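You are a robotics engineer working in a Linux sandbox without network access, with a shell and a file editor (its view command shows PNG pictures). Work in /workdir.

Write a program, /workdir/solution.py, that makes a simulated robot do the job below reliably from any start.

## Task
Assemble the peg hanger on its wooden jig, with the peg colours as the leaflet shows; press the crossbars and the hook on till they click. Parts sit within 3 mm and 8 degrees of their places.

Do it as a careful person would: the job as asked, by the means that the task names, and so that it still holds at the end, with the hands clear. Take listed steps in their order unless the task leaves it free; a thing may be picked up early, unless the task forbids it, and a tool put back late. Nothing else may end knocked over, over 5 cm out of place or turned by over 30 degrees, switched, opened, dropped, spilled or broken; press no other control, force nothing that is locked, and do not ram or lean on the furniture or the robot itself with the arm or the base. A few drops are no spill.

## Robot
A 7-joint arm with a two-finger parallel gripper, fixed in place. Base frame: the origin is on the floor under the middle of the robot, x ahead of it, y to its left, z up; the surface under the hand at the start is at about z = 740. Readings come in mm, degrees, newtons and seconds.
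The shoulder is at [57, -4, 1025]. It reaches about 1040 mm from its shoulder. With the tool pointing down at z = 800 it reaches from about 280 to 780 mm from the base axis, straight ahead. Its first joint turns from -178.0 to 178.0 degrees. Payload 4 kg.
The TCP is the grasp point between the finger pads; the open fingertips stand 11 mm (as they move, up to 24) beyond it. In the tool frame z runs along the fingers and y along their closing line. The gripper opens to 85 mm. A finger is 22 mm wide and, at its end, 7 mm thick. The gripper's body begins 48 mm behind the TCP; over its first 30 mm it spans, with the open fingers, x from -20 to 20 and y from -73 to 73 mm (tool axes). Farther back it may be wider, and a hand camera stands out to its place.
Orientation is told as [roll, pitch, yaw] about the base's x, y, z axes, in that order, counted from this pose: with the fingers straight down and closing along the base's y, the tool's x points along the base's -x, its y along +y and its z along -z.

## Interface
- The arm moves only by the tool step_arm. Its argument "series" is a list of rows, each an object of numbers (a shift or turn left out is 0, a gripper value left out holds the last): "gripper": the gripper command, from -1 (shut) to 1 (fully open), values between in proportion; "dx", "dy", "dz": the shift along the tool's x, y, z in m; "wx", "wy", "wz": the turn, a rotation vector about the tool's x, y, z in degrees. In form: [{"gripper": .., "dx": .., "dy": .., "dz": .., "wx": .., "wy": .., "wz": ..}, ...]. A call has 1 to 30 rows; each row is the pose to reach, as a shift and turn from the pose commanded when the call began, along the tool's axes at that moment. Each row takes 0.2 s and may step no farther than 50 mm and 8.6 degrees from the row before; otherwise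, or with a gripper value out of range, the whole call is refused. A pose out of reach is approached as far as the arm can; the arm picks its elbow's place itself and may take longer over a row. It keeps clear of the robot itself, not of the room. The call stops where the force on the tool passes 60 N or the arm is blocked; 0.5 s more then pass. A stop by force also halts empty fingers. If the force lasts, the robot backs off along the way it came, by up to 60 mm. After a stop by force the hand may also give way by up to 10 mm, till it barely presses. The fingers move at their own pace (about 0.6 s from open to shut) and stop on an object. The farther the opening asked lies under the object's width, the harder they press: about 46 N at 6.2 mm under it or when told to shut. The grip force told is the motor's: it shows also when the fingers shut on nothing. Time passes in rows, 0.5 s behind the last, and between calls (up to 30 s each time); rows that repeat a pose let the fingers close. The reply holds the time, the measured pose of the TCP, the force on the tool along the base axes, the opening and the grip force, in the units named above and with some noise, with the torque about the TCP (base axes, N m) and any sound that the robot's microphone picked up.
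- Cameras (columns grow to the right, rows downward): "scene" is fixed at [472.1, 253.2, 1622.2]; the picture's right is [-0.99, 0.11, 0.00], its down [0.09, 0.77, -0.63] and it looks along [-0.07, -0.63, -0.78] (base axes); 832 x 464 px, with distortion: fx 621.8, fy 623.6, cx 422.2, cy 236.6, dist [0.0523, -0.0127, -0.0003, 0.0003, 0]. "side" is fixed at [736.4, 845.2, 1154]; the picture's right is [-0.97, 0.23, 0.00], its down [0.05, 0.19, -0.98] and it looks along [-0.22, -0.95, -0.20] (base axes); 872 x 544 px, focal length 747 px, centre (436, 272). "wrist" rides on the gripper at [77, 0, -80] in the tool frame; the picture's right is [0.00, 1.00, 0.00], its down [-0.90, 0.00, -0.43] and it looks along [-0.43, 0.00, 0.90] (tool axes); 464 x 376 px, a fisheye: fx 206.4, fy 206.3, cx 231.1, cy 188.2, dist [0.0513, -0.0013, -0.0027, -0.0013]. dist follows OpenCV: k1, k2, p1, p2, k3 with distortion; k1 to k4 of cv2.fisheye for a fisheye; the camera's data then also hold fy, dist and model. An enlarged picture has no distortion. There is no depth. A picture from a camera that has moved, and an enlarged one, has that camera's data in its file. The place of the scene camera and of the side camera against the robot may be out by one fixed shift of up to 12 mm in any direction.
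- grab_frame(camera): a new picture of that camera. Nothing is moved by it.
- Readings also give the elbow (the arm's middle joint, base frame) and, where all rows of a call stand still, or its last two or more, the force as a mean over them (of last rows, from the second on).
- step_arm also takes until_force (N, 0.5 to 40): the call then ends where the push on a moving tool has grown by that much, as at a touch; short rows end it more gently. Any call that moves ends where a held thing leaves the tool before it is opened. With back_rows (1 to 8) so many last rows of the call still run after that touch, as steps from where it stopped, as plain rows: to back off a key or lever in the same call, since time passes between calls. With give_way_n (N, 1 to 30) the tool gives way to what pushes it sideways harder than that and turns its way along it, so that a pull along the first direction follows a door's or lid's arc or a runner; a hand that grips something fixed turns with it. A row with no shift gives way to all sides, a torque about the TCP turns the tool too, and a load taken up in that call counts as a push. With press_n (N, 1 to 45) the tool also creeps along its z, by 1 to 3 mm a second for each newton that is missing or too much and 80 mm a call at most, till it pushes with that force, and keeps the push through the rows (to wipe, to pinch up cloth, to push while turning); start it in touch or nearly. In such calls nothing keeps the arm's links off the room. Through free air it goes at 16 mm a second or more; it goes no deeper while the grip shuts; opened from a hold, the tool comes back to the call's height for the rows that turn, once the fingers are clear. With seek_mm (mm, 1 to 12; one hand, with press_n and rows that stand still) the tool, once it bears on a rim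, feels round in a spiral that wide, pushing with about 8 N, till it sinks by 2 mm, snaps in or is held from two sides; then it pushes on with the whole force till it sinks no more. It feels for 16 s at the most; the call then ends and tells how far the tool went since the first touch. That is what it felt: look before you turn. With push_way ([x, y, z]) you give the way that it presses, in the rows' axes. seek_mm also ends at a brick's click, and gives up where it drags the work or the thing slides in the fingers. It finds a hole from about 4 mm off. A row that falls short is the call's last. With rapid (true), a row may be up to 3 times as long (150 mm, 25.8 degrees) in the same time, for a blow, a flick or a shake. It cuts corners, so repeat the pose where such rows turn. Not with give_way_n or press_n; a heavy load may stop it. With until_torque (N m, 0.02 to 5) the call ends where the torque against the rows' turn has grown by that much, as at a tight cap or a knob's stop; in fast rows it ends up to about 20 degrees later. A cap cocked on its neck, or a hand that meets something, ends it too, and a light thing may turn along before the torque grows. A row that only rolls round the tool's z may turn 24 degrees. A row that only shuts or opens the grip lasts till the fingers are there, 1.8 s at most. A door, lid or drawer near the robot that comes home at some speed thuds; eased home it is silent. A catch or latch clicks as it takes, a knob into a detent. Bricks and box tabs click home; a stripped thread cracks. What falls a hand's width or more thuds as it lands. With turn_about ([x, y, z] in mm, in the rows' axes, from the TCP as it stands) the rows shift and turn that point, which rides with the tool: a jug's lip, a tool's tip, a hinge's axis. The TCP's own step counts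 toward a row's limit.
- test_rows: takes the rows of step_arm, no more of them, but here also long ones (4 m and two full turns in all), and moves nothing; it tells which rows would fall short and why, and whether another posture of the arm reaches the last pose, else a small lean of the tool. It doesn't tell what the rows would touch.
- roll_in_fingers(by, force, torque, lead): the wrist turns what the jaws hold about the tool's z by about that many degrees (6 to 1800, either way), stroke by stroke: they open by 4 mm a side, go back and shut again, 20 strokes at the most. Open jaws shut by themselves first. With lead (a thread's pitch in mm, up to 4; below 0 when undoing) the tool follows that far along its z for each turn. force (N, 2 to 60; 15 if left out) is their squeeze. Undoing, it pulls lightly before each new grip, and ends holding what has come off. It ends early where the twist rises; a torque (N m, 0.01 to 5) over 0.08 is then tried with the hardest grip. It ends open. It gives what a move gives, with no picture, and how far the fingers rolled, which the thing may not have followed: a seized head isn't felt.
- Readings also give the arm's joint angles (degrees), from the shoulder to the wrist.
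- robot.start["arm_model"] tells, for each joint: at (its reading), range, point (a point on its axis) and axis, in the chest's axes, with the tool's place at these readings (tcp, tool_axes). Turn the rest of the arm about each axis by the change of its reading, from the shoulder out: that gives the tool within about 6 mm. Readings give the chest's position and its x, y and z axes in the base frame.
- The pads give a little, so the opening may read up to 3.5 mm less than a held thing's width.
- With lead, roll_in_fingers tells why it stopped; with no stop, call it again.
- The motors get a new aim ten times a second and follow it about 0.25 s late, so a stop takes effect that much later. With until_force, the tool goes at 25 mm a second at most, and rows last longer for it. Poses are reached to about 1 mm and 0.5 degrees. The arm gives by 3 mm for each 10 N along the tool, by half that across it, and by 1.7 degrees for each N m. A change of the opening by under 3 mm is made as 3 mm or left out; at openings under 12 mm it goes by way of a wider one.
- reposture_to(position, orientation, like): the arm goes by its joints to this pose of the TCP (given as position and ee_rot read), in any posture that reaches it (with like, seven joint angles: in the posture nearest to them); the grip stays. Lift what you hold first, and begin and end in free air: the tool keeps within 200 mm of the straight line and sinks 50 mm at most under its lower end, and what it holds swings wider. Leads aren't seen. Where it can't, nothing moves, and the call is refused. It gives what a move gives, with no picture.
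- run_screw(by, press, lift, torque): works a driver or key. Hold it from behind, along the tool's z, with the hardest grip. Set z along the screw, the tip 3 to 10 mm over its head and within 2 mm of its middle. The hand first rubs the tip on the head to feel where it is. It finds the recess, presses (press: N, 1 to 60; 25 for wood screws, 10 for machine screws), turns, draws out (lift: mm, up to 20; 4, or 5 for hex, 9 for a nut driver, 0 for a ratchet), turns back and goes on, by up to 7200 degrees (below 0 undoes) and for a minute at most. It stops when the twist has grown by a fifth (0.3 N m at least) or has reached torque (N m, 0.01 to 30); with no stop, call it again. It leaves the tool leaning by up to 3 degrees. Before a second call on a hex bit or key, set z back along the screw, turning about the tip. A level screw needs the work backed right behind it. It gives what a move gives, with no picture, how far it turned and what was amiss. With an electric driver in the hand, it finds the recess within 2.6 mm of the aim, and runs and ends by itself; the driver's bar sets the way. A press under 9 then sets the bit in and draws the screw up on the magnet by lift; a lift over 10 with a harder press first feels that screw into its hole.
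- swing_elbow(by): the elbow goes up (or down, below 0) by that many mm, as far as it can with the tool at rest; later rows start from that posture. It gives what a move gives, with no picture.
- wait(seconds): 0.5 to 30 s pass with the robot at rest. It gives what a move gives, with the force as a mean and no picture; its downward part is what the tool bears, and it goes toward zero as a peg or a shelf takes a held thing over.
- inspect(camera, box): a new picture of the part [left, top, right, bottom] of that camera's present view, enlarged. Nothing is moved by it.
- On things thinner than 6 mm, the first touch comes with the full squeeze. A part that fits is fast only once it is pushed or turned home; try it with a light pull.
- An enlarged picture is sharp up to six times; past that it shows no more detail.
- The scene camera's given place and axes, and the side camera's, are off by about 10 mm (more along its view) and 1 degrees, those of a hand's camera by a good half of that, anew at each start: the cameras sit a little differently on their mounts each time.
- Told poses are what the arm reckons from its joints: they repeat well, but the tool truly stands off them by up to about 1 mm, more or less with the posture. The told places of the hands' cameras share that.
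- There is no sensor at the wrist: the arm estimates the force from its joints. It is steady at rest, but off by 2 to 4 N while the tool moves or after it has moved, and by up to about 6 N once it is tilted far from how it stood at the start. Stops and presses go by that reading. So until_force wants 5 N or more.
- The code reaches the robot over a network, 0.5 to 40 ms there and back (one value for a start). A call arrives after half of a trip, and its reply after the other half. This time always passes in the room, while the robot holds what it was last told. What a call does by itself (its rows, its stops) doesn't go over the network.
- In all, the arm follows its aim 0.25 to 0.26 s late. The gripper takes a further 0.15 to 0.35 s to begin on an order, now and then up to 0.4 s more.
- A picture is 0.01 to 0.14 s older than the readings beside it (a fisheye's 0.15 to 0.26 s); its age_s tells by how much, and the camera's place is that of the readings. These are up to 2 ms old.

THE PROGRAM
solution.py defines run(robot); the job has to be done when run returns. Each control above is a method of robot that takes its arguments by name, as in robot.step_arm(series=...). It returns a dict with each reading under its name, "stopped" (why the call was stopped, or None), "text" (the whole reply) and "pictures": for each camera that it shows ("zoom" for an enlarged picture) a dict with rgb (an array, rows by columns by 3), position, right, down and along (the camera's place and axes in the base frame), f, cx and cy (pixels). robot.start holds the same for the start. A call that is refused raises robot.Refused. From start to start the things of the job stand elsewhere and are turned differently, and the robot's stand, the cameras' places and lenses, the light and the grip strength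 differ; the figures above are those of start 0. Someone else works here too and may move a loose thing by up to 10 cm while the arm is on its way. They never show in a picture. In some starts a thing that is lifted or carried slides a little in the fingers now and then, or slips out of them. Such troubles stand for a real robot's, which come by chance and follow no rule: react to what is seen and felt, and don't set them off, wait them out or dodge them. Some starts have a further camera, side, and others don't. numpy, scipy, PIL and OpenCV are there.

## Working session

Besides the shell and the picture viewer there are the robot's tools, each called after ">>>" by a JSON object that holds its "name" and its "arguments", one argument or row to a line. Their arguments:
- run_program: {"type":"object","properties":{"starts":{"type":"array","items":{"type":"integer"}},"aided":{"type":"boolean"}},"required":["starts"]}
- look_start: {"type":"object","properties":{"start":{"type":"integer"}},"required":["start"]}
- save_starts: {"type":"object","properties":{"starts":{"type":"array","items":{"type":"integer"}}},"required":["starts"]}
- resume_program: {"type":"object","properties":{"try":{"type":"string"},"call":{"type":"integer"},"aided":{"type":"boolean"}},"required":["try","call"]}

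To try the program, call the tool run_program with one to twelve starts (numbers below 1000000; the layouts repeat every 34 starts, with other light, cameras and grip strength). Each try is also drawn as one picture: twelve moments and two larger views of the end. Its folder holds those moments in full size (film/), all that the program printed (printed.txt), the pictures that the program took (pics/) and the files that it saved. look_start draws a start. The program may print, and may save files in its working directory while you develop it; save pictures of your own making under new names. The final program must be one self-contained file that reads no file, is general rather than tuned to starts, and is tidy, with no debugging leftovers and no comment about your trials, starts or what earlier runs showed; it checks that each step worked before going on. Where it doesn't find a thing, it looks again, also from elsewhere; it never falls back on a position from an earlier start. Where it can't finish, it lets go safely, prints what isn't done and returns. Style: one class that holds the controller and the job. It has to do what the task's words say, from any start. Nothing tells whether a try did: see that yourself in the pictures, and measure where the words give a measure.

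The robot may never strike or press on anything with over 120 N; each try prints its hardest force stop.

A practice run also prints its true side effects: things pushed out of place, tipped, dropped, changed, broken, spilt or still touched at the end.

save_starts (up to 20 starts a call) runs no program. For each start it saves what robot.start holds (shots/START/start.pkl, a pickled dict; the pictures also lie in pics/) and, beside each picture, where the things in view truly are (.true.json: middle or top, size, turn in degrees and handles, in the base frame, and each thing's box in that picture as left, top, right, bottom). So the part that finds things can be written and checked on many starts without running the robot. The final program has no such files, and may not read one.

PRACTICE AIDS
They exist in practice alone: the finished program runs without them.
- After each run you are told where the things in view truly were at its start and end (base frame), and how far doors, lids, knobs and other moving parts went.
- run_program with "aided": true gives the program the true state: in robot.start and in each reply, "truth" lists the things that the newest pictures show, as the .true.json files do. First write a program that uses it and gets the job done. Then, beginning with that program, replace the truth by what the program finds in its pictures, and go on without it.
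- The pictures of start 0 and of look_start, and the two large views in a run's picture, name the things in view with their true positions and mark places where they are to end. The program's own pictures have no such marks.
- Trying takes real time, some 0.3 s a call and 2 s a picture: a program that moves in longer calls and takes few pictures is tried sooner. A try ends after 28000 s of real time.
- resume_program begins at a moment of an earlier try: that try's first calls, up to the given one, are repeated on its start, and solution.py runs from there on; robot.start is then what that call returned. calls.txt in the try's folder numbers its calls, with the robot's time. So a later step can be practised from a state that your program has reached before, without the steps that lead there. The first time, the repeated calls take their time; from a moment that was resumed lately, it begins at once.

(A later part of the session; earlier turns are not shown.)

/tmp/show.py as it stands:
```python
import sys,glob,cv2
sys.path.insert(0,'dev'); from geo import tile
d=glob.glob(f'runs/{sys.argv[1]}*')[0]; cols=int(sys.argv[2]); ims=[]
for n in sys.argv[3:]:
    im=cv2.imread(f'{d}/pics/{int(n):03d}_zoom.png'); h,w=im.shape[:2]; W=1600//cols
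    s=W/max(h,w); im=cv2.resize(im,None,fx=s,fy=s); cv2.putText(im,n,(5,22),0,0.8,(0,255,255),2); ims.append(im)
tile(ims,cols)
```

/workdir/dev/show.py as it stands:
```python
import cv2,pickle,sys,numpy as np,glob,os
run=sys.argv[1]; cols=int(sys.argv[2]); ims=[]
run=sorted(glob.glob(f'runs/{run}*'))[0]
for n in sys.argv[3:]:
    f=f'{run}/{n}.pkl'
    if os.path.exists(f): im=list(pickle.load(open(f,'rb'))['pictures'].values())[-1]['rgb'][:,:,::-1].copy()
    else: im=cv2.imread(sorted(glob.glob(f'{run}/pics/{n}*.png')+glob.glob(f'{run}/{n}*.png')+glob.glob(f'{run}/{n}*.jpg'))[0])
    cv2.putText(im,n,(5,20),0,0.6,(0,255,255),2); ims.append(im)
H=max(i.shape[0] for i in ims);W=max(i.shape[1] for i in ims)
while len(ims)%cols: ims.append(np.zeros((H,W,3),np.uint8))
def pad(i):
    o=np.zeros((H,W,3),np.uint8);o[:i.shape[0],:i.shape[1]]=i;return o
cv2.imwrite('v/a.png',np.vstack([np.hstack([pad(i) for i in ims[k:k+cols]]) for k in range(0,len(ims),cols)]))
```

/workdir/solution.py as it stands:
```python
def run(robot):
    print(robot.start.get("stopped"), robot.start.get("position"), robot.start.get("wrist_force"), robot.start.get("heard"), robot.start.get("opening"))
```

>>> {"name": "resume_program", "arguments": {
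  "try": "077_start485",
  "call": 108
}}

```text
start 485: the program ran to its end; ended at 186 s after 0 calls; force stops 1, the hardest at 60 N; side effects: ph bar1 is still touched; picture: runs/078_start485/film.png
truly, at the start (base frame, mm): hanger spine middle [641.0, -249.0, 754.0], turned 117.0 degrees; red peg middle [237.0, -590.0, 779.0], turned -135.0 degrees; red peg middle [237.0, -534.0, 779.0], turned -135.0 degrees; red peg middle [209.0, -675.0, 779.0], turned -135.0 degrees; red peg middle [209.0, -619.0, 779.0], turned -135.0 degrees; yellow peg middle [152.0, -619.0, 779.0], turned -135.0 degrees; yellow peg middle [293.0, -590.0, 779.0], turned -135.0 degrees; yellow peg middle [209.0, -562.0, 779.0], turned -135.0 degrees; yellow peg middle [237.0, -647.0, 779.0], turned -135.0 degrees; blue peg middle [265.0, -619.0, 779.0], turned -135.0 degrees; blue peg middle [180.0, -590.0, 779.0], turned -135.0 degrees; blue peg middle [265.0, -562.0, 779.0], turned -135.0 degrees; blue peg middle [180.0, -647.0, 779.0], turned -135.0 degrees; white crossbar middle [345.0, -389.0, 744.0], turned 153.0 degrees; white crossbar middle [586.0, -316.0, 744.0], turned -127.0 degrees; white crossbar middle [468.0, -305.0, 744.0], turned 63.0 degrees
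truly, at the end (base frame, mm): hanger spine middle [432.0, -467.0, 824.0], turned 45.0 degrees; red peg middle [237.0, -590.0, 779.0], turned -135.0 degrees; red peg middle [237.0, -534.0, 779.0], turned -135.0 degrees; red peg middle [209.0, -675.0, 779.0], turned -135.0 degrees; red peg middle [209.0, -619.0, 779.0], turned -135.0 degrees; yellow peg middle [152.0, -619.0, 779.0], turned -135.0 degrees; yellow peg middle [293.0, -590.0, 779.0], turned -135.0 degrees; yellow peg middle [209.0, -562.0, 779.0], turned -135.0 degrees; yellow peg middle [237.0, -647.0, 779.0], turned -135.0 degrees; blue peg middle [265.0, -619.0, 779.0], turned -135.0 degrees; blue peg middle [180.0, -590.0, 779.0], turned -135.0 degrees; blue peg middle [265.0, -562.0, 779.0], turned -135.0 degrees; blue peg middle [180.0, -647.0, 779.0], turned -135.0 degrees; white crossbar middle [485.0, -414.0, 824.0], turned -135.0 degrees; white crossbar middle [586.0, -316.0, 744.0], turned -127.0 degrees; white crossbar middle [468.0, -305.0, 744.0], turned 63.0 degrees
stopped in row 3: the force on the tool passed its limit at 60 N (the readings are from after the stop); the commanded pose is now the measured one [486.7, -416.3, 852.5] [-1.2, -2.4, -0.8] snap 17.8
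```

```bash
cd /workdir; cp /tmp/final_077.py solution.py; cmp solution.py runs/077_start485/solution.py && echo same
```

```text
same
```

>>> {"name": "run_program", "arguments": {
  "starts": [497,498,499,500,501,502,503,504,505,506,507,508]
}}

```text
start 497: the program ran to its end; ended at 740 s after 408 calls; force stops 0; side effects: none; picture: runs/079_start497/film.png
truly, at the start (base frame, mm): hanger spine middle [824.0, -255.0, 754.0], turned -54.0 degrees; red peg middle [343.0, -555.0, 779.0], turned -135.0 degrees; red peg middle [343.0, -498.0, 779.0], turned -135.0 degrees; red peg middle [315.0, -640.0, 779.0], turned -135.0 degrees; red peg middle [315.0, -583.0, 779.0], turned -135.0 degrees; yellow peg middle [258.0, -583.0, 779.0], turned -135.0 degrees; yellow peg middle [400.0, -555.0, 779.0], turned -135.0 degrees; yellow peg middle [315.0, -527.0, 779.0], turned -135.0 degrees; yellow peg middle [343.0, -612.0, 779.0], turned -135.0 degrees; blue peg middle [371.0, -583.0, 779.0], turned -135.0 degrees; blue peg middle [287.0, -555.0, 779.0], turned -135.0 degrees; blue peg middle [371.0, -527.0, 779.0], turned -135.0 degrees; blue peg middle [287.0, -612.0, 779.0], turned -135.0 degrees; white crossbar middle [590.0, -290.0, 744.0], turned -128.0 degrees; white crossbar middle [657.0, -273.0, 744.0], turned -126.0 degrees; white crossbar middle [712.0, -231.0, 744.0], turned -137.0 degrees
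truly, at the end (base frame, mm): hanger spine middle [538.0, -431.0, 824.0], turned -135.0 degrees; red peg middle [615.0, -401.0, 805.0], turned -135.0 degrees; red peg middle [640.0, -426.0, 805.0], turned -135.0 degrees; red peg middle [543.0, -331.0, 805.0], turned -135.0 degrees; red peg middle [568.0, -355.0, 805.0], turned -135.0 degrees; yellow peg middle [490.0, -383.0, 805.0], turned -135.0 degrees; yellow peg middle [586.0, -479.0, 805.0], turned -134.0 degrees; yellow peg middle [562.0, -455.0, 805.0], turned -135.0 degrees; yellow peg middle [515.0, -408.0, 805.0], turned -135.0 degrees; blue peg middle [508.0, -508.0, 805.0], turned -134.0 degrees; blue peg middle [462.0, -461.0, 805.0], turned -135.0 degrees; blue peg middle [533.0, -532.0, 805.0], turned -135.0 degrees; blue peg middle [437.0, -437.0, 805.0], turned -135.0 degrees; white crossbar middle [591.0, -378.0, 824.0], turned -135.0 degrees; white crossbar middle [538.0, -431.0, 824.0], turned -135.0 degrees; white crossbar middle [485.0, -484.0, 824.0], turned -135.0 degrees
The hanger is assembled.

start 498: the program ran to its end; ended at 769 s after 436 calls; force stops 0; side effects: none; picture: runs/079_start498/film.png
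truly, at the start (base frame, mm): hanger spine middle [634.0, -282.0, 754.0], turned -48.0 degrees; red peg middle [202.0, -626.0, 779.0], turned -135.0 degrees; red peg middle [202.0, -569.0, 779.0], turned -135.0 degrees; red peg middle [174.0, -711.0, 779.0], turned -135.0 degrees; red peg middle [174.0, -654.0, 779.0], turned -135.0 degrees; yellow peg middle [117.0, -654.0, 779.0], turned -135.0 degrees; yellow peg middle [258.0, -626.0, 779.0], turned -135.0 degrees; yellow peg middle [173.0, -597.0, 779.0], turned -135.0 degrees; yellow peg middle [202.0, -682.0, 779.0], turned -135.0 degrees; blue peg middle [230.0, -654.0, 779.0], turned -135.0 degrees; blue peg middle [145.0, -626.0, 779.0], turned -135.0 degrees; blue peg middle [230.0, -597.0, 779.0], turned -135.0 degrees; blue peg middle [145.0, -682.0, 779.0], turned -135.0 degrees; white crossbar middle [478.0, -316.0, 744.0], turned -135.0 degrees; white crossbar middle [540.0, -322.0, 744.0], turned -135.0 degrees; white crossbar middle [576.0, -290.0, 744.0], turned -140.0 degrees
truly, at the end (base frame, mm): hanger spine middle [396.0, -503.0, 824.0], turned -135.0 degrees; red peg middle [472.0, -473.0, 805.0], turned -135.0 degrees; red peg middle [497.0, -498.0, 805.0], turned -135.0 degrees; red peg middle [401.0, -401.0, 805.0], turned -135.0 degrees; red peg middle [426.0, -426.0, 805.0], turned -135.0 degrees; yellow peg middle [373.0, -480.0, 805.0], turned -135.0 degrees; yellow peg middle [445.0, -550.0, 805.0], turned -135.0 degrees; yellow peg middle [420.0, -526.0, 805.0], turned -135.0 degrees; yellow peg middle [348.0, -455.0, 805.0], turned -135.0 degrees; blue peg middle [367.0, -579.0, 805.0], turned -135.0 degrees; blue peg middle [319.0, -532.0, 805.0], turned -135.0 degrees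; blue peg middle [391.0, -604.0, 805.0], turned 45.0 degrees; blue peg middle [295.0, -508.0, 805.0], turned -136.0 degrees; white crossbar middle [396.0, -503.0, 824.0], turned -135.0 degrees; white crossbar middle [343.0, -556.0, 824.0], turned -135.0 degrees; white crossbar middle [449.0, -450.0, 824.0], turned -135.0 degrees
the spine is not where it should be
The hanger is assembled.

start 499: the program ran to its end; ended at 812 s after 425 calls; force stops 0; side effects: none; picture: runs/079_start499/film.png
truly, at the start (base frame, mm): hanger spine middle [617.0, -198.0, 754.0], turned -43.0 degrees; red peg middle [166.0, -520.0, 779.0], turned -135.0 degrees; red peg middle [166.0, -463.0, 779.0], turned -135.0 degrees; red peg middle [138.0, -605.0, 779.0], turned -135.0 degrees; red peg middle [138.0, -548.0, 779.0], turned -135.0 degrees; yellow peg middle [82.0, -548.0, 779.0], turned -135.0 degrees; yellow peg middle [223.0, -520.0, 779.0], turned -135.0 degrees; yellow peg middle [138.0, -491.0, 779.0], turned -135.0 degrees; yellow peg middle [166.0, -576.0, 779.0], turned -135.0 degrees; blue peg middle [195.0, -548.0, 779.0], turned -135.0 degrees; blue peg middle [110.0, -520.0, 779.0], turned -135.0 degrees; blue peg middle [195.0, -491.0, 779.0], turned -135.0 degrees; blue peg middle [110.0, -576.0, 779.0], turned -135.0 degrees; white crossbar middle [505.0, -261.0, 744.0], turned 46.0 degrees; white crossbar middle [690.0, -212.0, 744.0], turned 43.0 degrees; white crossbar middle [548.0, -219.0, 744.0], turned -118.0 degrees
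truly, at the end (base frame, mm): hanger spine middle [361.0, -396.0, 824.0], turned -135.0 degrees; red peg middle [437.0, -367.0, 805.0], turned -135.0 degrees; red peg middle [462.0, -392.0, 805.0], turned -135.0 degrees; red peg middle [366.0, -295.0, 805.0], turned -135.0 degrees; red peg middle [391.0, -320.0, 805.0], turned -135.0 degrees; yellow peg middle [313.0, -348.0, 805.0], turned -135.0 degrees; yellow peg middle [409.0, -444.0, 805.0], turned -135.0 degrees; yellow peg middle [384.0, -420.0, 805.0], turned -135.0 degrees; yellow peg middle [337.0, -374.0, 805.0], turned -135.0 degrees; blue peg middle [331.0, -472.0, 805.0], turned -134.0 degrees; blue peg middle [284.0, -426.0, 805.0], turned -135.0 degrees; blue peg middle [356.0, -497.0, 805.0], turned -135.0 degrees; blue peg middle [260.0, -401.0, 805.0], turned -135.0 degrees; white crossbar middle [308.0, -449.0, 824.0], turned 45.0 degrees; white crossbar middle [414.0, -343.0, 824.0], turned 45.0 degrees; white crossbar middle [361.0, -396.0, 824.0], turned -135.0 degrees
The hanger is assembled.

start 500: the program ran to its end; ended at 765 s after 422 calls; force stops 0; side effects: none; picture: runs/079_start500/film.png
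truly, at the start (base frame, mm): hanger spine middle [816.0, -181.0, 754.0], turned 166.0 degrees; red peg middle [343.0, -555.0, 779.0], turned -135.0 degrees; red peg middle [343.0, -498.0, 779.0], turned -135.0 degrees; red peg middle [315.0, -640.0, 779.0], turned -135.0 degrees; red peg middle [315.0, -583.0, 779.0], turned -135.0 degrees; yellow peg middle [258.0, -583.0, 779.0], turned -135.0 degrees; yellow peg middle [400.0, -555.0, 779.0], turned -135.0 degrees; yellow peg middle [315.0, -527.0, 779.0], turned -135.0 degrees; yellow peg middle [343.0, -612.0, 779.0], turned -135.0 degrees; blue peg middle [371.0, -583.0, 779.0], turned -135.0 degrees; blue peg middle [287.0, -555.0, 779.0], turned -135.0 degrees; blue peg middle [371.0, -527.0, 779.0], turned -135.0 degrees; blue peg middle [287.0, -612.0, 779.0], turned -135.0 degrees; white crossbar middle [620.0, -315.0, 744.0], turned -132.0 degrees; white crossbar middle [659.0, -275.0, 744.0], turned -137.0 degrees; white crossbar middle [688.0, -242.0, 744.0], turned -139.0 degrees
truly, at the end (base frame, mm): hanger spine middle [538.0, -431.0, 824.0], turned 45.0 degrees; red peg middle [615.0, -401.0, 805.0], turned -134.0 degrees; red peg middle [639.0, -426.0, 805.0], turned -135.0 degrees; red peg middle [543.0, -330.0, 805.0], turned -135.0 degrees; red peg middle [568.0, -355.0, 805.0], turned -135.0 degrees; yellow peg middle [490.0, -383.0, 805.0], turned -136.0 degrees; yellow peg middle [587.0, -479.0, 805.0], turned -135.0 degrees; yellow peg middle [561.0, -455.0, 805.0], turned -135.0 degrees; yellow peg middle [515.0, -408.0, 805.0], turned -135.0 degrees; blue peg middle [509.0, -508.0, 805.0], turned -135.0 degrees; blue peg middle [462.0, -461.0, 805.0], turned -135.0 degrees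; blue peg middle [534.0, -532.0, 805.0], turned -135.0 degrees; blue peg middle [437.0, -437.0, 805.0], turned -135.0 degrees; white crossbar middle [591.0, -378.0, 824.0], turned -135.0 degrees; white crossbar middle [485.0, -484.0, 824.0], turned -135.0 degrees; white crossbar middle [538.0, -431.0, 824.0], turned -135.0 degrees
The hanger is assembled.

start 501: the program ran to its end; ended at 759 s after 425 calls; force stops 0; side effects: none; picture: runs/079_start501/film.png
truly, at the start (base frame, mm): hanger spine middle [732.0, -220.0, 754.0], turned -40.0 degrees; red peg middle [237.0, -520.0, 779.0], turned -135.0 degrees; red peg middle [237.0, -463.0, 779.0], turned -135.0 degrees; red peg middle [209.0, -604.0, 779.0], turned -135.0 degrees; red peg middle [209.0, -548.0, 779.0], turned -135.0 degrees; yellow peg middle [152.0, -548.0, 779.0], turned -135.0 degrees; yellow peg middle [294.0, -520.0, 779.0], turned -135.0 degrees; yellow peg middle [209.0, -491.0, 779.0], turned -135.0 degrees; yellow peg middle [237.0, -576.0, 779.0], turned -135.0 degrees; blue peg middle [265.0, -548.0, 779.0], turned -135.0 degrees; blue peg middle [181.0, -520.0, 779.0], turned -135.0 degrees; blue peg middle [265.0, -491.0, 779.0], turned -135.0 degrees; blue peg middle [181.0, -576.0, 779.0], turned -135.0 degrees; white crossbar middle [537.0, -261.0, 744.0], turned -131.0 degrees; white crossbar middle [306.0, -358.0, 744.0], turned 149.0 degrees; white crossbar middle [614.0, -211.0, 744.0], turned 47.0 degrees
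truly, at the end (base frame, mm): hanger spine middle [432.0, -396.0, 824.0], turned -135.0 degrees; red peg middle [508.0, -367.0, 805.0], turned -135.0 degrees; red peg middle [533.0, -391.0, 805.0], turned -135.0 degrees; red peg middle [437.0, -295.0, 805.0], turned -135.0 degrees; red peg middle [462.0, -320.0, 805.0], turned -135.0 degrees; yellow peg middle [384.0, -348.0, 805.0], turned -135.0 degrees; yellow peg middle [480.0, -445.0, 805.0], turned -135.0 degrees; yellow peg middle [455.0, -419.0, 805.0], turned -135.0 degrees; yellow peg middle [408.0, -373.0, 805.0], turned -135.0 degrees; blue peg middle [402.0, -473.0, 805.0], turned -135.0 degrees; blue peg middle [355.0, -426.0, 805.0], turned -135.0 degrees; blue peg middle [427.0, -498.0, 805.0], turned -135.0 degrees; blue peg middle [330.0, -401.0, 805.0], turned -135.0 degrees; white crossbar middle [379.0, -449.0, 824.0], turned -135.0 degrees; white crossbar middle [485.0, -343.0, 824.0], turned -135.0 degrees; white crossbar middle [432.0, -396.0, 824.0], turned 45.0 degrees
The hanger is assembled.

start 502: the program ran to its end; ended at 784 s after 421 calls; force stops 0; side effects: none; picture: runs/079_start502/film.png
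truly, at the start (base frame, mm): hanger spine middle [677.0, -101.0, 754.0], turned 131.0 degrees; red peg middle [237.0, -449.0, 779.0], turned -135.0 degrees; red peg middle [237.0, -392.0, 779.0], turned -135.0 degrees; red peg middle [209.0, -534.0, 779.0], turned -135.0 degrees; red peg middle [209.0, -477.0, 779.0], turned -135.0 degrees; yellow peg middle [152.0, -477.0, 779.0], turned -135.0 degrees; yellow peg middle [294.0, -449.0, 779.0], turned -135.0 degrees; yellow peg middle [209.0, -421.0, 779.0], turned -135.0 degrees; yellow peg middle [237.0, -505.0, 779.0], turned -135.0 degrees; blue peg middle [265.0, -477.0, 779.0], turned -135.0 degrees; blue peg middle [180.0, -449.0, 779.0], turned -135.0 degrees; blue peg middle [265.0, -421.0, 779.0], turned -135.0 degrees; blue peg middle [181.0, -506.0, 779.0], turned -135.0 degrees; white crossbar middle [533.0, -195.0, 744.0], turned -130.0 degrees; white crossbar middle [374.0, -190.0, 744.0], turned 137.0 degrees; white crossbar middle [598.0, -94.0, 744.0], turned -139.0 degrees
truly, at the end (base frame, mm): hanger spine middle [432.0, -325.0, 824.0], turned 45.0 degrees; red peg middle [534.0, -320.0, 805.0], turned -136.0 degrees; red peg middle [437.0, -224.0, 805.0], turned -135.0 degrees; red peg middle [462.0, -249.0, 805.0], turned -134.0 degrees; red peg middle [509.0, -295.0, 805.0], turned -134.0 degrees; yellow peg middle [409.0, -302.0, 805.0], turned -135.0 degrees; yellow peg middle [480.0, -374.0, 805.0], turned -136.0 degrees; yellow peg middle [384.0, -277.0, 805.0], turned -135.0 degrees; yellow peg middle [455.0, -348.0, 805.0], turned -136.0 degrees; blue peg middle [402.0, -401.0, 805.0], turned -135.0 degrees; blue peg middle [356.0, -354.0, 805.0], turned -135.0 degrees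; blue peg middle [427.0, -427.0, 805.0], turned -135.0 degrees; blue peg middle [331.0, -330.0, 805.0], turned -135.0 degrees; white crossbar middle [432.0, -325.0, 824.0], turned -135.0 degrees; white crossbar middle [379.0, -378.0, 824.0], turned 45.0 degrees; white crossbar middle [485.0, -272.0, 824.0], turned -135.0 degrees
The hanger is assembled.

start 503: the program ran to its end; ended at 1285 s after 625 calls; force stops 1, the hardest at 60 N; side effects: none; picture: runs/079_start503/film.png
truly, at the start (base frame, mm): hanger spine middle [854.0, -280.0, 754.0], turned -39.0 degrees; red peg middle [343.0, -555.0, 779.0], turned -135.0 degrees; red peg middle [343.0, -498.0, 779.0], turned -135.0 degrees; red peg middle [315.0, -640.0, 779.0], turned -135.0 degrees; red peg middle [315.0, -583.0, 779.0], turned -135.0 degrees; yellow peg middle [258.0, -583.0, 779.0], turned -135.0 degrees; yellow peg middle [400.0, -555.0, 779.0], turned -135.0 degrees; yellow peg middle [315.0, -527.0, 779.0], turned -135.0 degrees; yellow peg middle [343.0, -612.0, 779.0], turned -135.0 degrees; blue peg middle [371.0, -583.0, 779.0], turned -135.0 degrees; blue peg middle [287.0, -555.0, 779.0], turned -135.0 degrees; blue peg middle [371.0, -527.0, 779.0], turned -135.0 degrees; blue peg middle [287.0, -612.0, 779.0], turned -135.0 degrees; white crossbar middle [614.0, -268.0, 744.0], turned 52.0 degrees; white crossbar middle [660.0, -249.0, 744.0], turned -135.0 degrees; white crossbar middle [750.0, -257.0, 744.0], turned -140.0 degrees
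truly, at the end (base frame, mm): hanger spine middle [538.0, -431.0, 824.0], turned -135.0 degrees; red peg middle [614.0, -401.0, 805.0], turned -135.0 degrees; red peg middle [639.0, -426.0, 805.0], turned -135.0 degrees; red peg middle [543.0, -330.0, 805.0], turned -137.0 degrees; red peg middle [568.0, -355.0, 805.0], turned -135.0 degrees; yellow peg middle [490.0, -383.0, 805.0], turned -135.0 degrees; yellow peg middle [586.0, -479.0, 805.0], turned -135.0 degrees; yellow peg middle [561.0, -454.0, 805.0], turned -135.0 degrees; yellow peg middle [514.0, -408.0, 805.0], turned -135.0 degrees; blue peg middle [508.0, -508.0, 805.0], turned -135.0 degrees; blue peg middle [461.0, -461.0, 805.0], turned -135.0 degrees; blue peg middle [533.0, -532.0, 805.0], turned -135.0 degrees; blue peg middle [437.0, -437.0, 805.0], turned -135.0 degrees; white crossbar middle [591.0, -378.0, 824.0], turned 45.0 degrees; white crossbar middle [538.0, -431.0, 824.0], turned -135.0 degrees; white crossbar middle [485.0, -484.0, 824.0], turned -135.0 degrees
the fingers have missed the hook
the fingers have missed the hook
the arm was stopped on its way (stopped in row 5: the held thing left the tool; the commanded pose is now the measured one)
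there is no way to take the hook
there is no way to take the hook
there is no way to take the hook
there is no way to take the hook
there is no way to take the hook
there is no way to take the hook
there is no way to take the hook
Not done: hook

start 504: the program ran to its end; ended at 1663 s after 958 calls; force stops 1, the hardest at 60 N; side effects: ph spine on the floor; ph bar1 on the floor; ph red1 on the floor; ph red2 on the floor; ph red4 on the floor; ph bar2 on the floor; picture: runs/079_start504/film.png
truly, at the start (base frame, mm): hanger spine middle [776.0, -345.0, 754.0], turned -40.0 degrees; red peg middle [272.0, -626.0, 779.0], turned -135.0 degrees; red peg middle [272.0, -569.0, 779.0], turned -135.0 degrees; red peg middle [244.0, -711.0, 779.0], turned -135.0 degrees; red peg middle [244.0, -654.0, 779.0], turned -135.0 degrees; yellow peg middle [188.0, -654.0, 779.0], turned -135.0 degrees; yellow peg middle [329.0, -626.0, 779.0], turned -135.0 degrees; yellow peg middle [244.0, -597.0, 779.0], turned -135.0 degrees; yellow peg middle [273.0, -682.0, 779.0], turned -135.0 degrees; blue peg middle [301.0, -654.0, 779.0], turned -135.0 degrees; blue peg middle [216.0, -626.0, 779.0], turned -135.0 degrees; blue peg middle [301.0, -597.0, 779.0], turned -135.0 degrees; blue peg middle [216.0, -682.0, 779.0], turned -135.0 degrees; white crossbar middle [589.0, -382.0, 744.0], turned -149.0 degrees; white crossbar middle [385.0, -422.0, 744.0], turned 128.0 degrees; white crossbar middle [618.0, -276.0, 744.0], turned -133.0 degrees
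truly, at the end (base frame, mm): hanger spine middle [-163.0, -309.0, 15.0], turned -100.0 degrees; red peg middle [-183.0, -229.0, 33.0], turned -100.0 degrees; red peg middle [-218.0, -223.0, 33.0], turned -100.0 degrees; red peg middle [608.0, -261.0, 773.0], turned -136.0 degrees; red peg middle [-118.0, -241.0, 33.0], turned -101.0 degrees; yellow peg middle [188.0, -654.0, 779.0], turned -135.0 degrees; yellow peg middle [329.0, -626.0, 779.0], turned -135.0 degrees; yellow peg middle [244.0, -597.0, 779.0], turned -135.0 degrees; yellow peg middle [273.0, -682.0, 779.0], turned -135.0 degrees; blue peg middle [301.0, -654.0, 779.0], turned -135.0 degrees; blue peg middle [216.0, -626.0, 779.0], turned -135.0 degrees; blue peg middle [301.0, -597.0, 779.0], turned -135.0 degrees; blue peg middle [216.0, -682.0, 779.0], turned -135.0 degrees; white crossbar middle [-176.0, -382.0, 7.0], turned -100.0 degrees; white crossbar middle [-151.0, -235.0, 23.0], turned 80.0 degrees; white crossbar middle [-163.0, -309.0, 15.0], turned -100.0 degrees
the crossbar is not where it should be
the hanger is not to be seen
the hanger is not to be seen
the hanger is not to be seen
the hanger is not to be seen
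the hanger is not to be seen
the hanger is not to be seen
the hanger is not to be seen
the hanger is not to be seen
the hanger is not to be seen
the hanger is not to be seen
the hanger is not to be seen
the hanger is not to be seen
the hanger is not to be seen
the hanger is not to be seen
the hanger is not to be seen
the hanger is not to be seen
the hanger is not to be seen
the hanger is not to be seen
the hanger is not to be seen
the hanger is not to be seen
the hanger is not to be seen
the hanger is not to be seen
the hanger is not to be seen
the hanger is not to be seen
the hanger is not to be seen
the hanger is not to be seen
the hanger is not to be seen
the hanger is not to be seen
the hanger is not to be seen
Not done: red peg, yellow peg, yellow peg, yellow peg, yellow peg, blue peg, blue peg, blue peg, blue peg, hook

start 505: the program ran to its end; ended at 712 s after 412 calls; force stops 0; side effects: none; picture: runs/079_start505/film.png
truly, at the start (base frame, mm): hanger spine middle [750.0, -187.0, 754.0], turned -52.0 degrees; red peg middle [343.0, -555.0, 779.0], turned -135.0 degrees; red peg middle [343.0, -498.0, 779.0], turned -135.0 degrees; red peg middle [315.0, -640.0, 779.0], turned -135.0 degrees; red peg middle [315.0, -583.0, 779.0], turned -135.0 degrees; yellow peg middle [258.0, -583.0, 779.0], turned -135.0 degrees; yellow peg middle [400.0, -555.0, 779.0], turned -135.0 degrees; yellow peg middle [315.0, -527.0, 779.0], turned -135.0 degrees; yellow peg middle [343.0, -612.0, 779.0], turned -135.0 degrees; blue peg middle [371.0, -583.0, 779.0], turned -135.0 degrees; blue peg middle [287.0, -555.0, 779.0], turned -135.0 degrees; blue peg middle [371.0, -527.0, 779.0], turned -135.0 degrees; blue peg middle [287.0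, -612.0, 779.0], turned -135.0 degrees; white crossbar middle [639.0, -274.0, 744.0], turned -135.0 degrees; white crossbar middle [692.0, -251.0, 744.0], turned -133.0 degrees; white crossbar middle [732.0, -237.0, 744.0], turned -135.0 degrees
truly, at the end (base frame, mm): hanger spine middle [538.0, -431.0, 824.0], turned -135.0 degrees; red peg middle [614.0, -401.0, 805.0], turned -134.0 degrees; red peg middle [639.0, -426.0, 805.0], turned -135.0 degrees; red peg middle [543.0, -330.0, 805.0], turned -132.0 degrees; red peg middle [568.0, -355.0, 805.0], turned -135.0 degrees; yellow peg middle [490.0, -383.0, 805.0], turned -135.0 degrees; yellow peg middle [586.0, -479.0, 805.0], turned -135.0 degrees; yellow peg middle [561.0, -454.0, 805.0], turned -135.0 degrees; yellow peg middle [515.0, -408.0, 805.0], turned -137.0 degrees; blue peg middle [508.0, -508.0, 805.0], turned -135.0 degrees; blue peg middle [462.0, -461.0, 805.0], turned -135.0 degrees; blue peg middle [533.0, -532.0, 805.0], turned -137.0 degrees; blue peg middle [437.0, -436.0, 805.0], turned -135.0 degrees; white crossbar middle [591.0, -378.0, 824.0], turned -135.0 degrees; white crossbar middle [538.0, -431.0, 824.0], turned -135.0 degrees; white crossbar middle [485.0, -484.0, 824.0], turned -135.0 degrees
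The hanger is assembled.

start 506: the program ran to its end; ended at 697 s after 405 calls; force stops 0; side effects: none; picture: runs/079_start506/film.png
truly, at the start (base frame, mm): hanger spine middle [598.0, -219.0, 754.0], turned -33.0 degrees; red peg middle [202.0, -626.0, 779.0], turned -135.0 degrees; red peg middle [202.0, -569.0, 779.0], turned -135.0 degrees; red peg middle [174.0, -711.0, 779.0], turned -135.0 degrees; red peg middle [174.0, -654.0, 779.0], turned -135.0 degrees; yellow peg middle [117.0, -654.0, 779.0], turned -135.0 degrees; yellow peg middle [258.0, -626.0, 779.0], turned -135.0 degrees; yellow peg middle [173.0, -597.0, 779.0], turned -135.0 degrees; yellow peg middle [202.0, -682.0, 779.0], turned -135.0 degrees; blue peg middle [230.0, -654.0, 779.0], turned -135.0 degrees; blue peg middle [145.0, -626.0, 779.0], turned -135.0 degrees; blue peg middle [230.0, -597.0, 779.0], turned -135.0 degrees; blue peg middle [145.0, -682.0, 779.0], turned -135.0 degrees; white crossbar middle [545.0, -361.0, 744.0], turned -117.0 degrees; white crossbar middle [430.0, -285.0, 744.0], turned 148.0 degrees; white crossbar middle [591.0, -307.0, 744.0], turned -135.0 degrees
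truly, at the end (base frame, mm): hanger spine middle [396.0, -503.0, 824.0], turned -135.0 degrees; red peg middle [472.0, -473.0, 805.0], turned -133.0 degrees; red peg middle [497.0, -498.0, 805.0], turned -135.0 degrees; red peg middle [401.0, -401.0, 805.0], turned -135.0 degrees; red peg middle [426.0, -426.0, 805.0], turned -135.0 degrees; yellow peg middle [373.0, -479.0, 805.0], turned -135.0 degrees; yellow peg middle [444.0, -551.0, 805.0], turned -134.0 degrees; yellow peg middle [420.0, -526.0, 805.0], turned -134.0 degrees; yellow peg middle [348.0, -455.0, 805.0], turned -135.0 degrees; blue peg middle [367.0, -579.0, 805.0], turned -135.0 degrees; blue peg middle [320.0, -532.0, 805.0], turned -135.0 degrees; blue peg middle [391.0, -604.0, 805.0], turned 46.0 degrees; blue peg middle [295.0, -508.0, 805.0], turned -134.0 degrees; white crossbar middle [343.0, -556.0, 824.0], turned -135.0 degrees; white crossbar middle [449.0, -450.0, 824.0], turned -135.0 degrees; white crossbar middle [396.0, -503.0, 824.0], turned -135.0 degrees
The hanger is assembled.

start 507: the program ran to its end; ended at 846 s after 477 calls; force stops 0; side effects: none; picture: runs/079_start507/film.png
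truly, at the start (base frame, mm): hanger spine middle [709.0, -301.0, 754.0], turned -34.0 degrees; red peg middle [237.0, -590.0, 779.0], turned -135.0 degrees; red peg middle [237.0, -534.0, 779.0], turned -135.0 degrees; red peg middle [209.0, -675.0, 779.0], turned -135.0 degrees; red peg middle [209.0, -619.0, 779.0], turned -135.0 degrees; yellow peg middle [152.0, -619.0, 779.0], turned -135.0 degrees; yellow peg middle [294.0, -590.0, 779.0], turned -135.0 degrees; yellow peg middle [209.0, -562.0, 779.0], turned -135.0 degrees; yellow peg middle [237.0, -647.0, 779.0], turned -135.0 degrees; blue peg middle [265.0, -619.0, 779.0], turned -135.0 degrees; blue peg middle [181.0, -590.0, 779.0], turned -135.0 degrees; blue peg middle [265.0, -562.0, 779.0], turned -135.0 degrees; blue peg middle [181.0, -647.0, 779.0], turned -135.0 degrees; white crossbar middle [525.0, -343.0, 744.0], turned -141.0 degrees; white crossbar middle [563.0, -284.0, 744.0], turned -137.0 degrees; white crossbar middle [328.0, -407.0, 744.0], turned -40.0 degrees
truly, at the end (base frame, mm): hanger spine middle [432.0, -467.0, 824.0], turned -135.0 degrees; red peg middle [508.0, -437.0, 805.0], turned -135.0 degrees; red peg middle [533.0, -462.0, 805.0], turned -135.0 degrees; red peg middle [436.0, -366.0, 805.0], turned -135.0 degrees; red peg middle [461.0, -391.0, 805.0], turned -135.0 degrees; yellow peg middle [383.0, -420.0, 805.0], turned -135.0 degrees; yellow peg middle [480.0, -515.0, 805.0], turned -135.0 degrees; yellow peg middle [455.0, -490.0, 805.0], turned -135.0 degrees; yellow peg middle [408.0, -444.0, 805.0], turned -135.0 degrees; blue peg middle [402.0, -544.0, 805.0], turned -134.0 degrees; blue peg middle [355.0, -497.0, 805.0], turned -135.0 degrees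; blue peg middle [427.0, -568.0, 805.0], turned -135.0 degrees; blue peg middle [330.0, -472.0, 805.0], turned -135.0 degrees; white crossbar middle [432.0, -467.0, 824.0], turned -135.0 degrees; white crossbar middle [379.0, -520.0, 824.0], turned -135.0 degrees; white crossbar middle [485.0, -414.0, 824.0], turned 45.0 degrees
the fingers have missed the crossbar
The hanger is assembled.

start 508: the program ran to its end; ended at 921 s after 511 calls; force stops 0; side effects: none; picture: runs/079_start508/film.png
truly, at the start (base frame, mm): hanger spine middle [683.0, -235.0, 754.0], turned -49.0 degrees; red peg middle [272.0, -626.0, 779.0], turned -135.0 degrees; red peg middle [272.0, -569.0, 779.0], turned -135.0 degrees; red peg middle [244.0, -711.0, 779.0], turned -135.0 degrees; red peg middle [244.0, -654.0, 779.0], turned -135.0 degrees; yellow peg middle [188.0, -654.0, 779.0], turned -135.0 degrees; yellow peg middle [329.0, -626.0, 779.0], turned -135.0 degrees; yellow peg middle [244.0, -597.0, 779.0], turned -135.0 degrees; yellow peg middle [273.0, -682.0, 779.0], turned -135.0 degrees; blue peg middle [301.0, -654.0, 779.0], turned -135.0 degrees; blue peg middle [216.0, -626.0, 779.0], turned -135.0 degrees; blue peg middle [301.0, -597.0, 779.0], turned -135.0 degrees; blue peg middle [216.0, -682.0, 779.0], turned -135.0 degrees; white crossbar middle [571.0, -384.0, 744.0], turned -126.0 degrees; white crossbar middle [615.0, -350.0, 744.0], turned -138.0 degrees; white crossbar middle [653.0, -272.0, 744.0], turned -139.0 degrees
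truly, at the end (base frame, mm): hanger spine middle [467.0, -503.0, 824.0], turned -135.0 degrees; red peg middle [543.0, -473.0, 805.0], turned -135.0 degrees; red peg middle [568.0, -498.0, 805.0], turned -136.0 degrees; red peg middle [472.0, -402.0, 805.0], turned -135.0 degrees; red peg middle [497.0, -427.0, 805.0], turned -134.0 degrees; yellow peg middle [444.0, -479.0, 805.0], turned -135.0 degrees; yellow peg middle [515.0, -551.0, 805.0], turned -135.0 degrees; yellow peg middle [490.0, -526.0, 805.0], turned -134.0 degrees; yellow peg middle [419.0, -455.0, 805.0], turned -135.0 degrees; blue peg middle [390.0, -532.0, 805.0], turned -135.0 degrees; blue peg middle [437.0, -579.0, 805.0], turned 45.0 degrees; blue peg middle [462.0, -604.0, 805.0], turned -135.0 degrees; blue peg middle [366.0, -508.0, 805.0], turned -139.0 degrees; white crossbar middle [414.0, -556.0, 824.0], turned -135.0 degrees; white crossbar middle [520.0, -450.0, 824.0], turned -135.0 degrees; white crossbar middle [467.0, -503.0, 824.0], turned -135.0 degrees
the arm was stopped on its way (stopped in row 5: the held thing left the tool; the commanded pose is now the measured one)
the arm was stopped on its way (stopped in row 6: the held thing left the tool; the commanded pose is now the measured one)
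The hanger is assembled.
```

```bash
cd /workdir; sed -n 120,260p runs/079_start504/calls.txt | awk 'NR>1{d=$2-p; printf "%s:%.1f%s ", $1,d,substr($4,1,1)} {p=$2}'; echo; ls runs/079_start504/pics | grep zoom.png | sed 's/_zoom.png//' | sort -n | sed -n 30,80p | tr '\n' ' '; grep -c . runs/079_start504/calls.txt; grep inspect runs/079_start504/calls.txt | sed -n 30,80p | awk '{printf "%s ",$1}'
```

```text
121:3.9s 122:1.5s 123:2.0s 124:2.8s 125:0.0i 126:0.1i 127:1.1s 128:2.4s 129:2.9s 130:1.2s 131:1.1s 132:1.1s 133:1.2s 134:1.1s 135:1.1s 136:1.2s 137:1.5s 138:1.9s 139:0.1i 140:4.0s 141:1.1s 142:4.8s 143:1.1s 144:1.1s 145:1.7s 146:1.1s 147:1.2s 148:1.5s 149:0.7s 150:1.8s 151:5.4s 152:0.1i 153:1.1s 154:4.2s 155:1.7s 156:2.0s 157:3.3s 158:0.1i 159:1.2s 160:2.9s 161:1.1s 162:0.0i 163:1.2s 164:2.0s 165:0.0i 166:1.4s 167:0.0i 168:3.8s 169:1.5s 170:2.2s 171:0.0i 172:5.1s 173:0.0i 174:1.2s 175:4.1s 176:1.6s 177:1.9s 178:3.4s 179:0.0i 180:1.2s 181:2.9s 182:1.1s 183:0.1i 184:1.2s 185:2.3s 186:3.7s 187:1.6s 188:2.1s 189:0.1i 190:3.7s 191:0.0i 192:1.2s 193:4.1s 194:1.5s 195:2.0s 196:3.6s 197:0.0i 198:1.2s 199:2.7s 200:1.1s 201:0.1i 202:1.1s 203:2.4s 204:3.7s 205:1.3s 206:2.2s 207:0.0i 208:5.8s 209:2.1s 210:0.0i 211:1.2s 212:4.1s 213:1.6s 214:1.9s 215:3.8s 216:0.1i 217:1.1s 218:2.9s 219:1.2s 220:0.0i 221:2.8s 222:4.1s 223:4.1s 224:0.9s 225:1.6s 226:1.9s 227:2.8s 228:0.0i 229:4.6s 230:0.1i 231:4.6s 232:0.0i 233:5.1s 234:0.0i 235:2.4s 236:0.0i 237:2.3s 238:0.0i 239:2.0s 240:0.0i 241:2.4s 242:0.1i 243:1.9s 244:0.1i 245:2.4s 246:0.0i 247:1.8s 248:0.0i 249:2.2s 250:0.0i 251:5.1s 252:4.7s 253:0.1i 254:4.6s 255:0.0i 256:4.6s 257:0.0i 258:5.1s 259:0.1i 260:2.4s 
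129 130 143 150 151 165 180 187 191 194 196 201 203 210 214 220 223 229 233 240 243 250 254 263 265 267 269 272 274 276 278 280 282 284 286 290 292 294 296 298 300 302 304 307 309 311 313 316 318 320 323 958
106 107 119 125 126 139 152 158 162 165 167 171 173 179 183 189 191 197 201 207 210 216 220 228 230 232 234 236 238 240 242 244 246 248 250 253 255 257 259 261 263 265 267 269 271 273 275 278 280 282 284 
```

View /workdir/runs/079_start504/film.png

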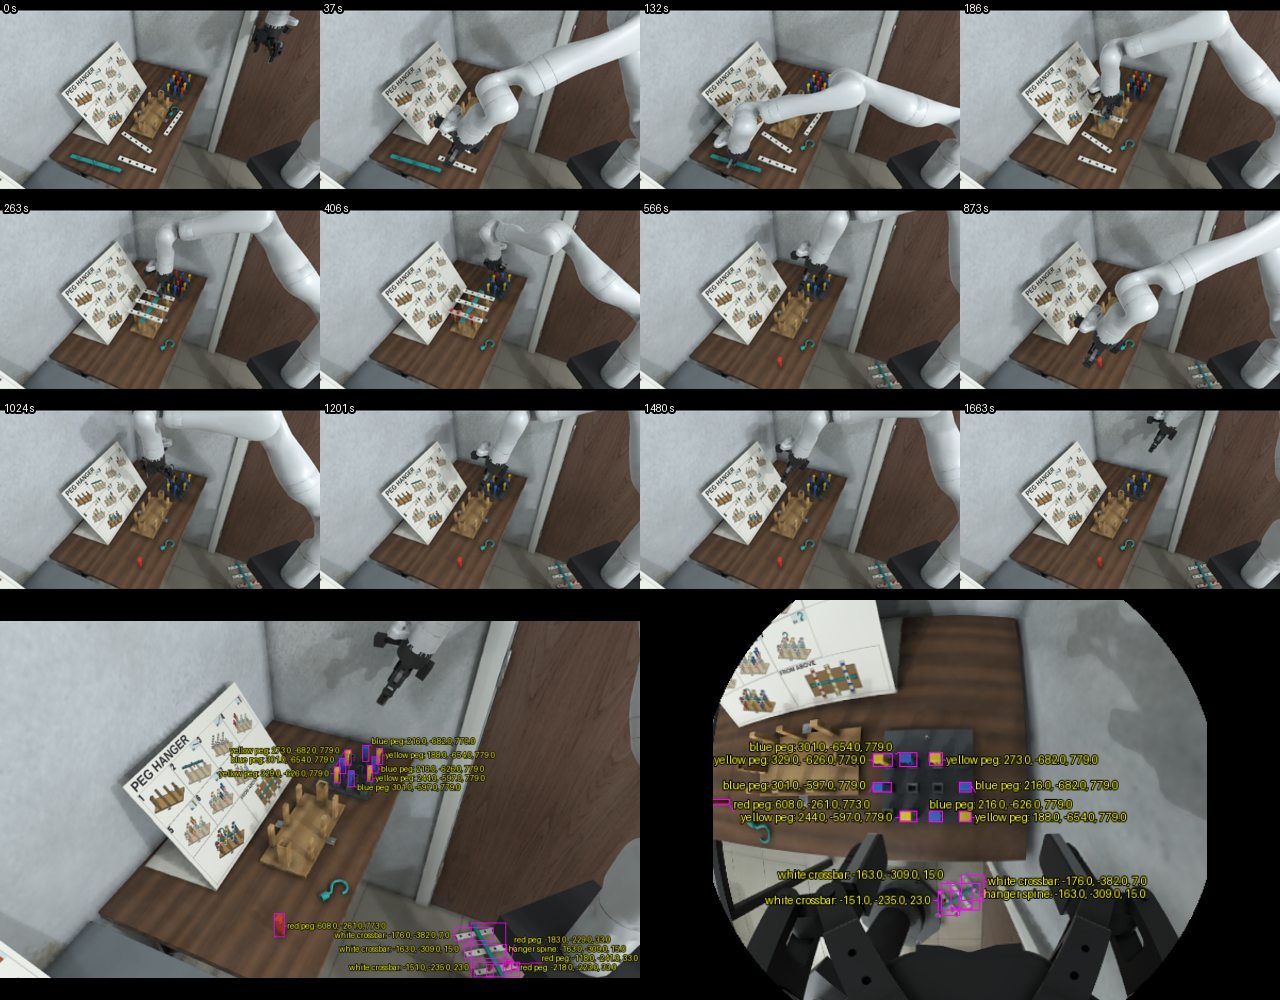

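```bash
cd /workdir; python /tmp/show.py 079_start504 3 240 243 250 254 263 265; ls runs/079_start504/pics | sort -n | sed -n 1,400p | grep -E "^2(4|5)" | tr '\n' ' '; grep -n "gauge\|fling\|flung" -r dev/*.md dev/*.txt 2>/dev/null | head; ls dev
```

```text
240_zoom.json 240_zoom.png 243_zoom.json 243_zoom.png 250_zoom.json 250_zoom.png 254_zoom.json 254_zoom.png base.py
build.py
cal0.py
cal1.py
cal2.py
debug.py
ed.py
ev.py
ev.sh
gauges.py
geo.py
he0.npy
lookup.py
m_aim.py
m_bars.py
m_carry.py
m_drops.py
m_first.py
m_full.py
m_hanger.py
m_hook.py
m_on.py
m_scatter.py
m_seek.py
m_surv.py
m_survey.py
m_until.py
meas.py
meas2.py
mksnap.py
mont.py
off.py
resume.py
sheet.py
show.py
snap210_272.pkl
t_27.py
t_drop.py
t_find.py
t_fit.py
t_held.py
t_held2.py
t_held3.py
t_holes.py
t_hook.py
t_hookhold.py
t_ik.py
t_layouts.py
t_leaf.py
t_one.py
t_ortho.py
t_ov.py
t_parts.py
t_plan.py
t_rake.py
t_refit.py
t_review.py
t_rims.py
t_scene.py
t_see.py
why.py
```

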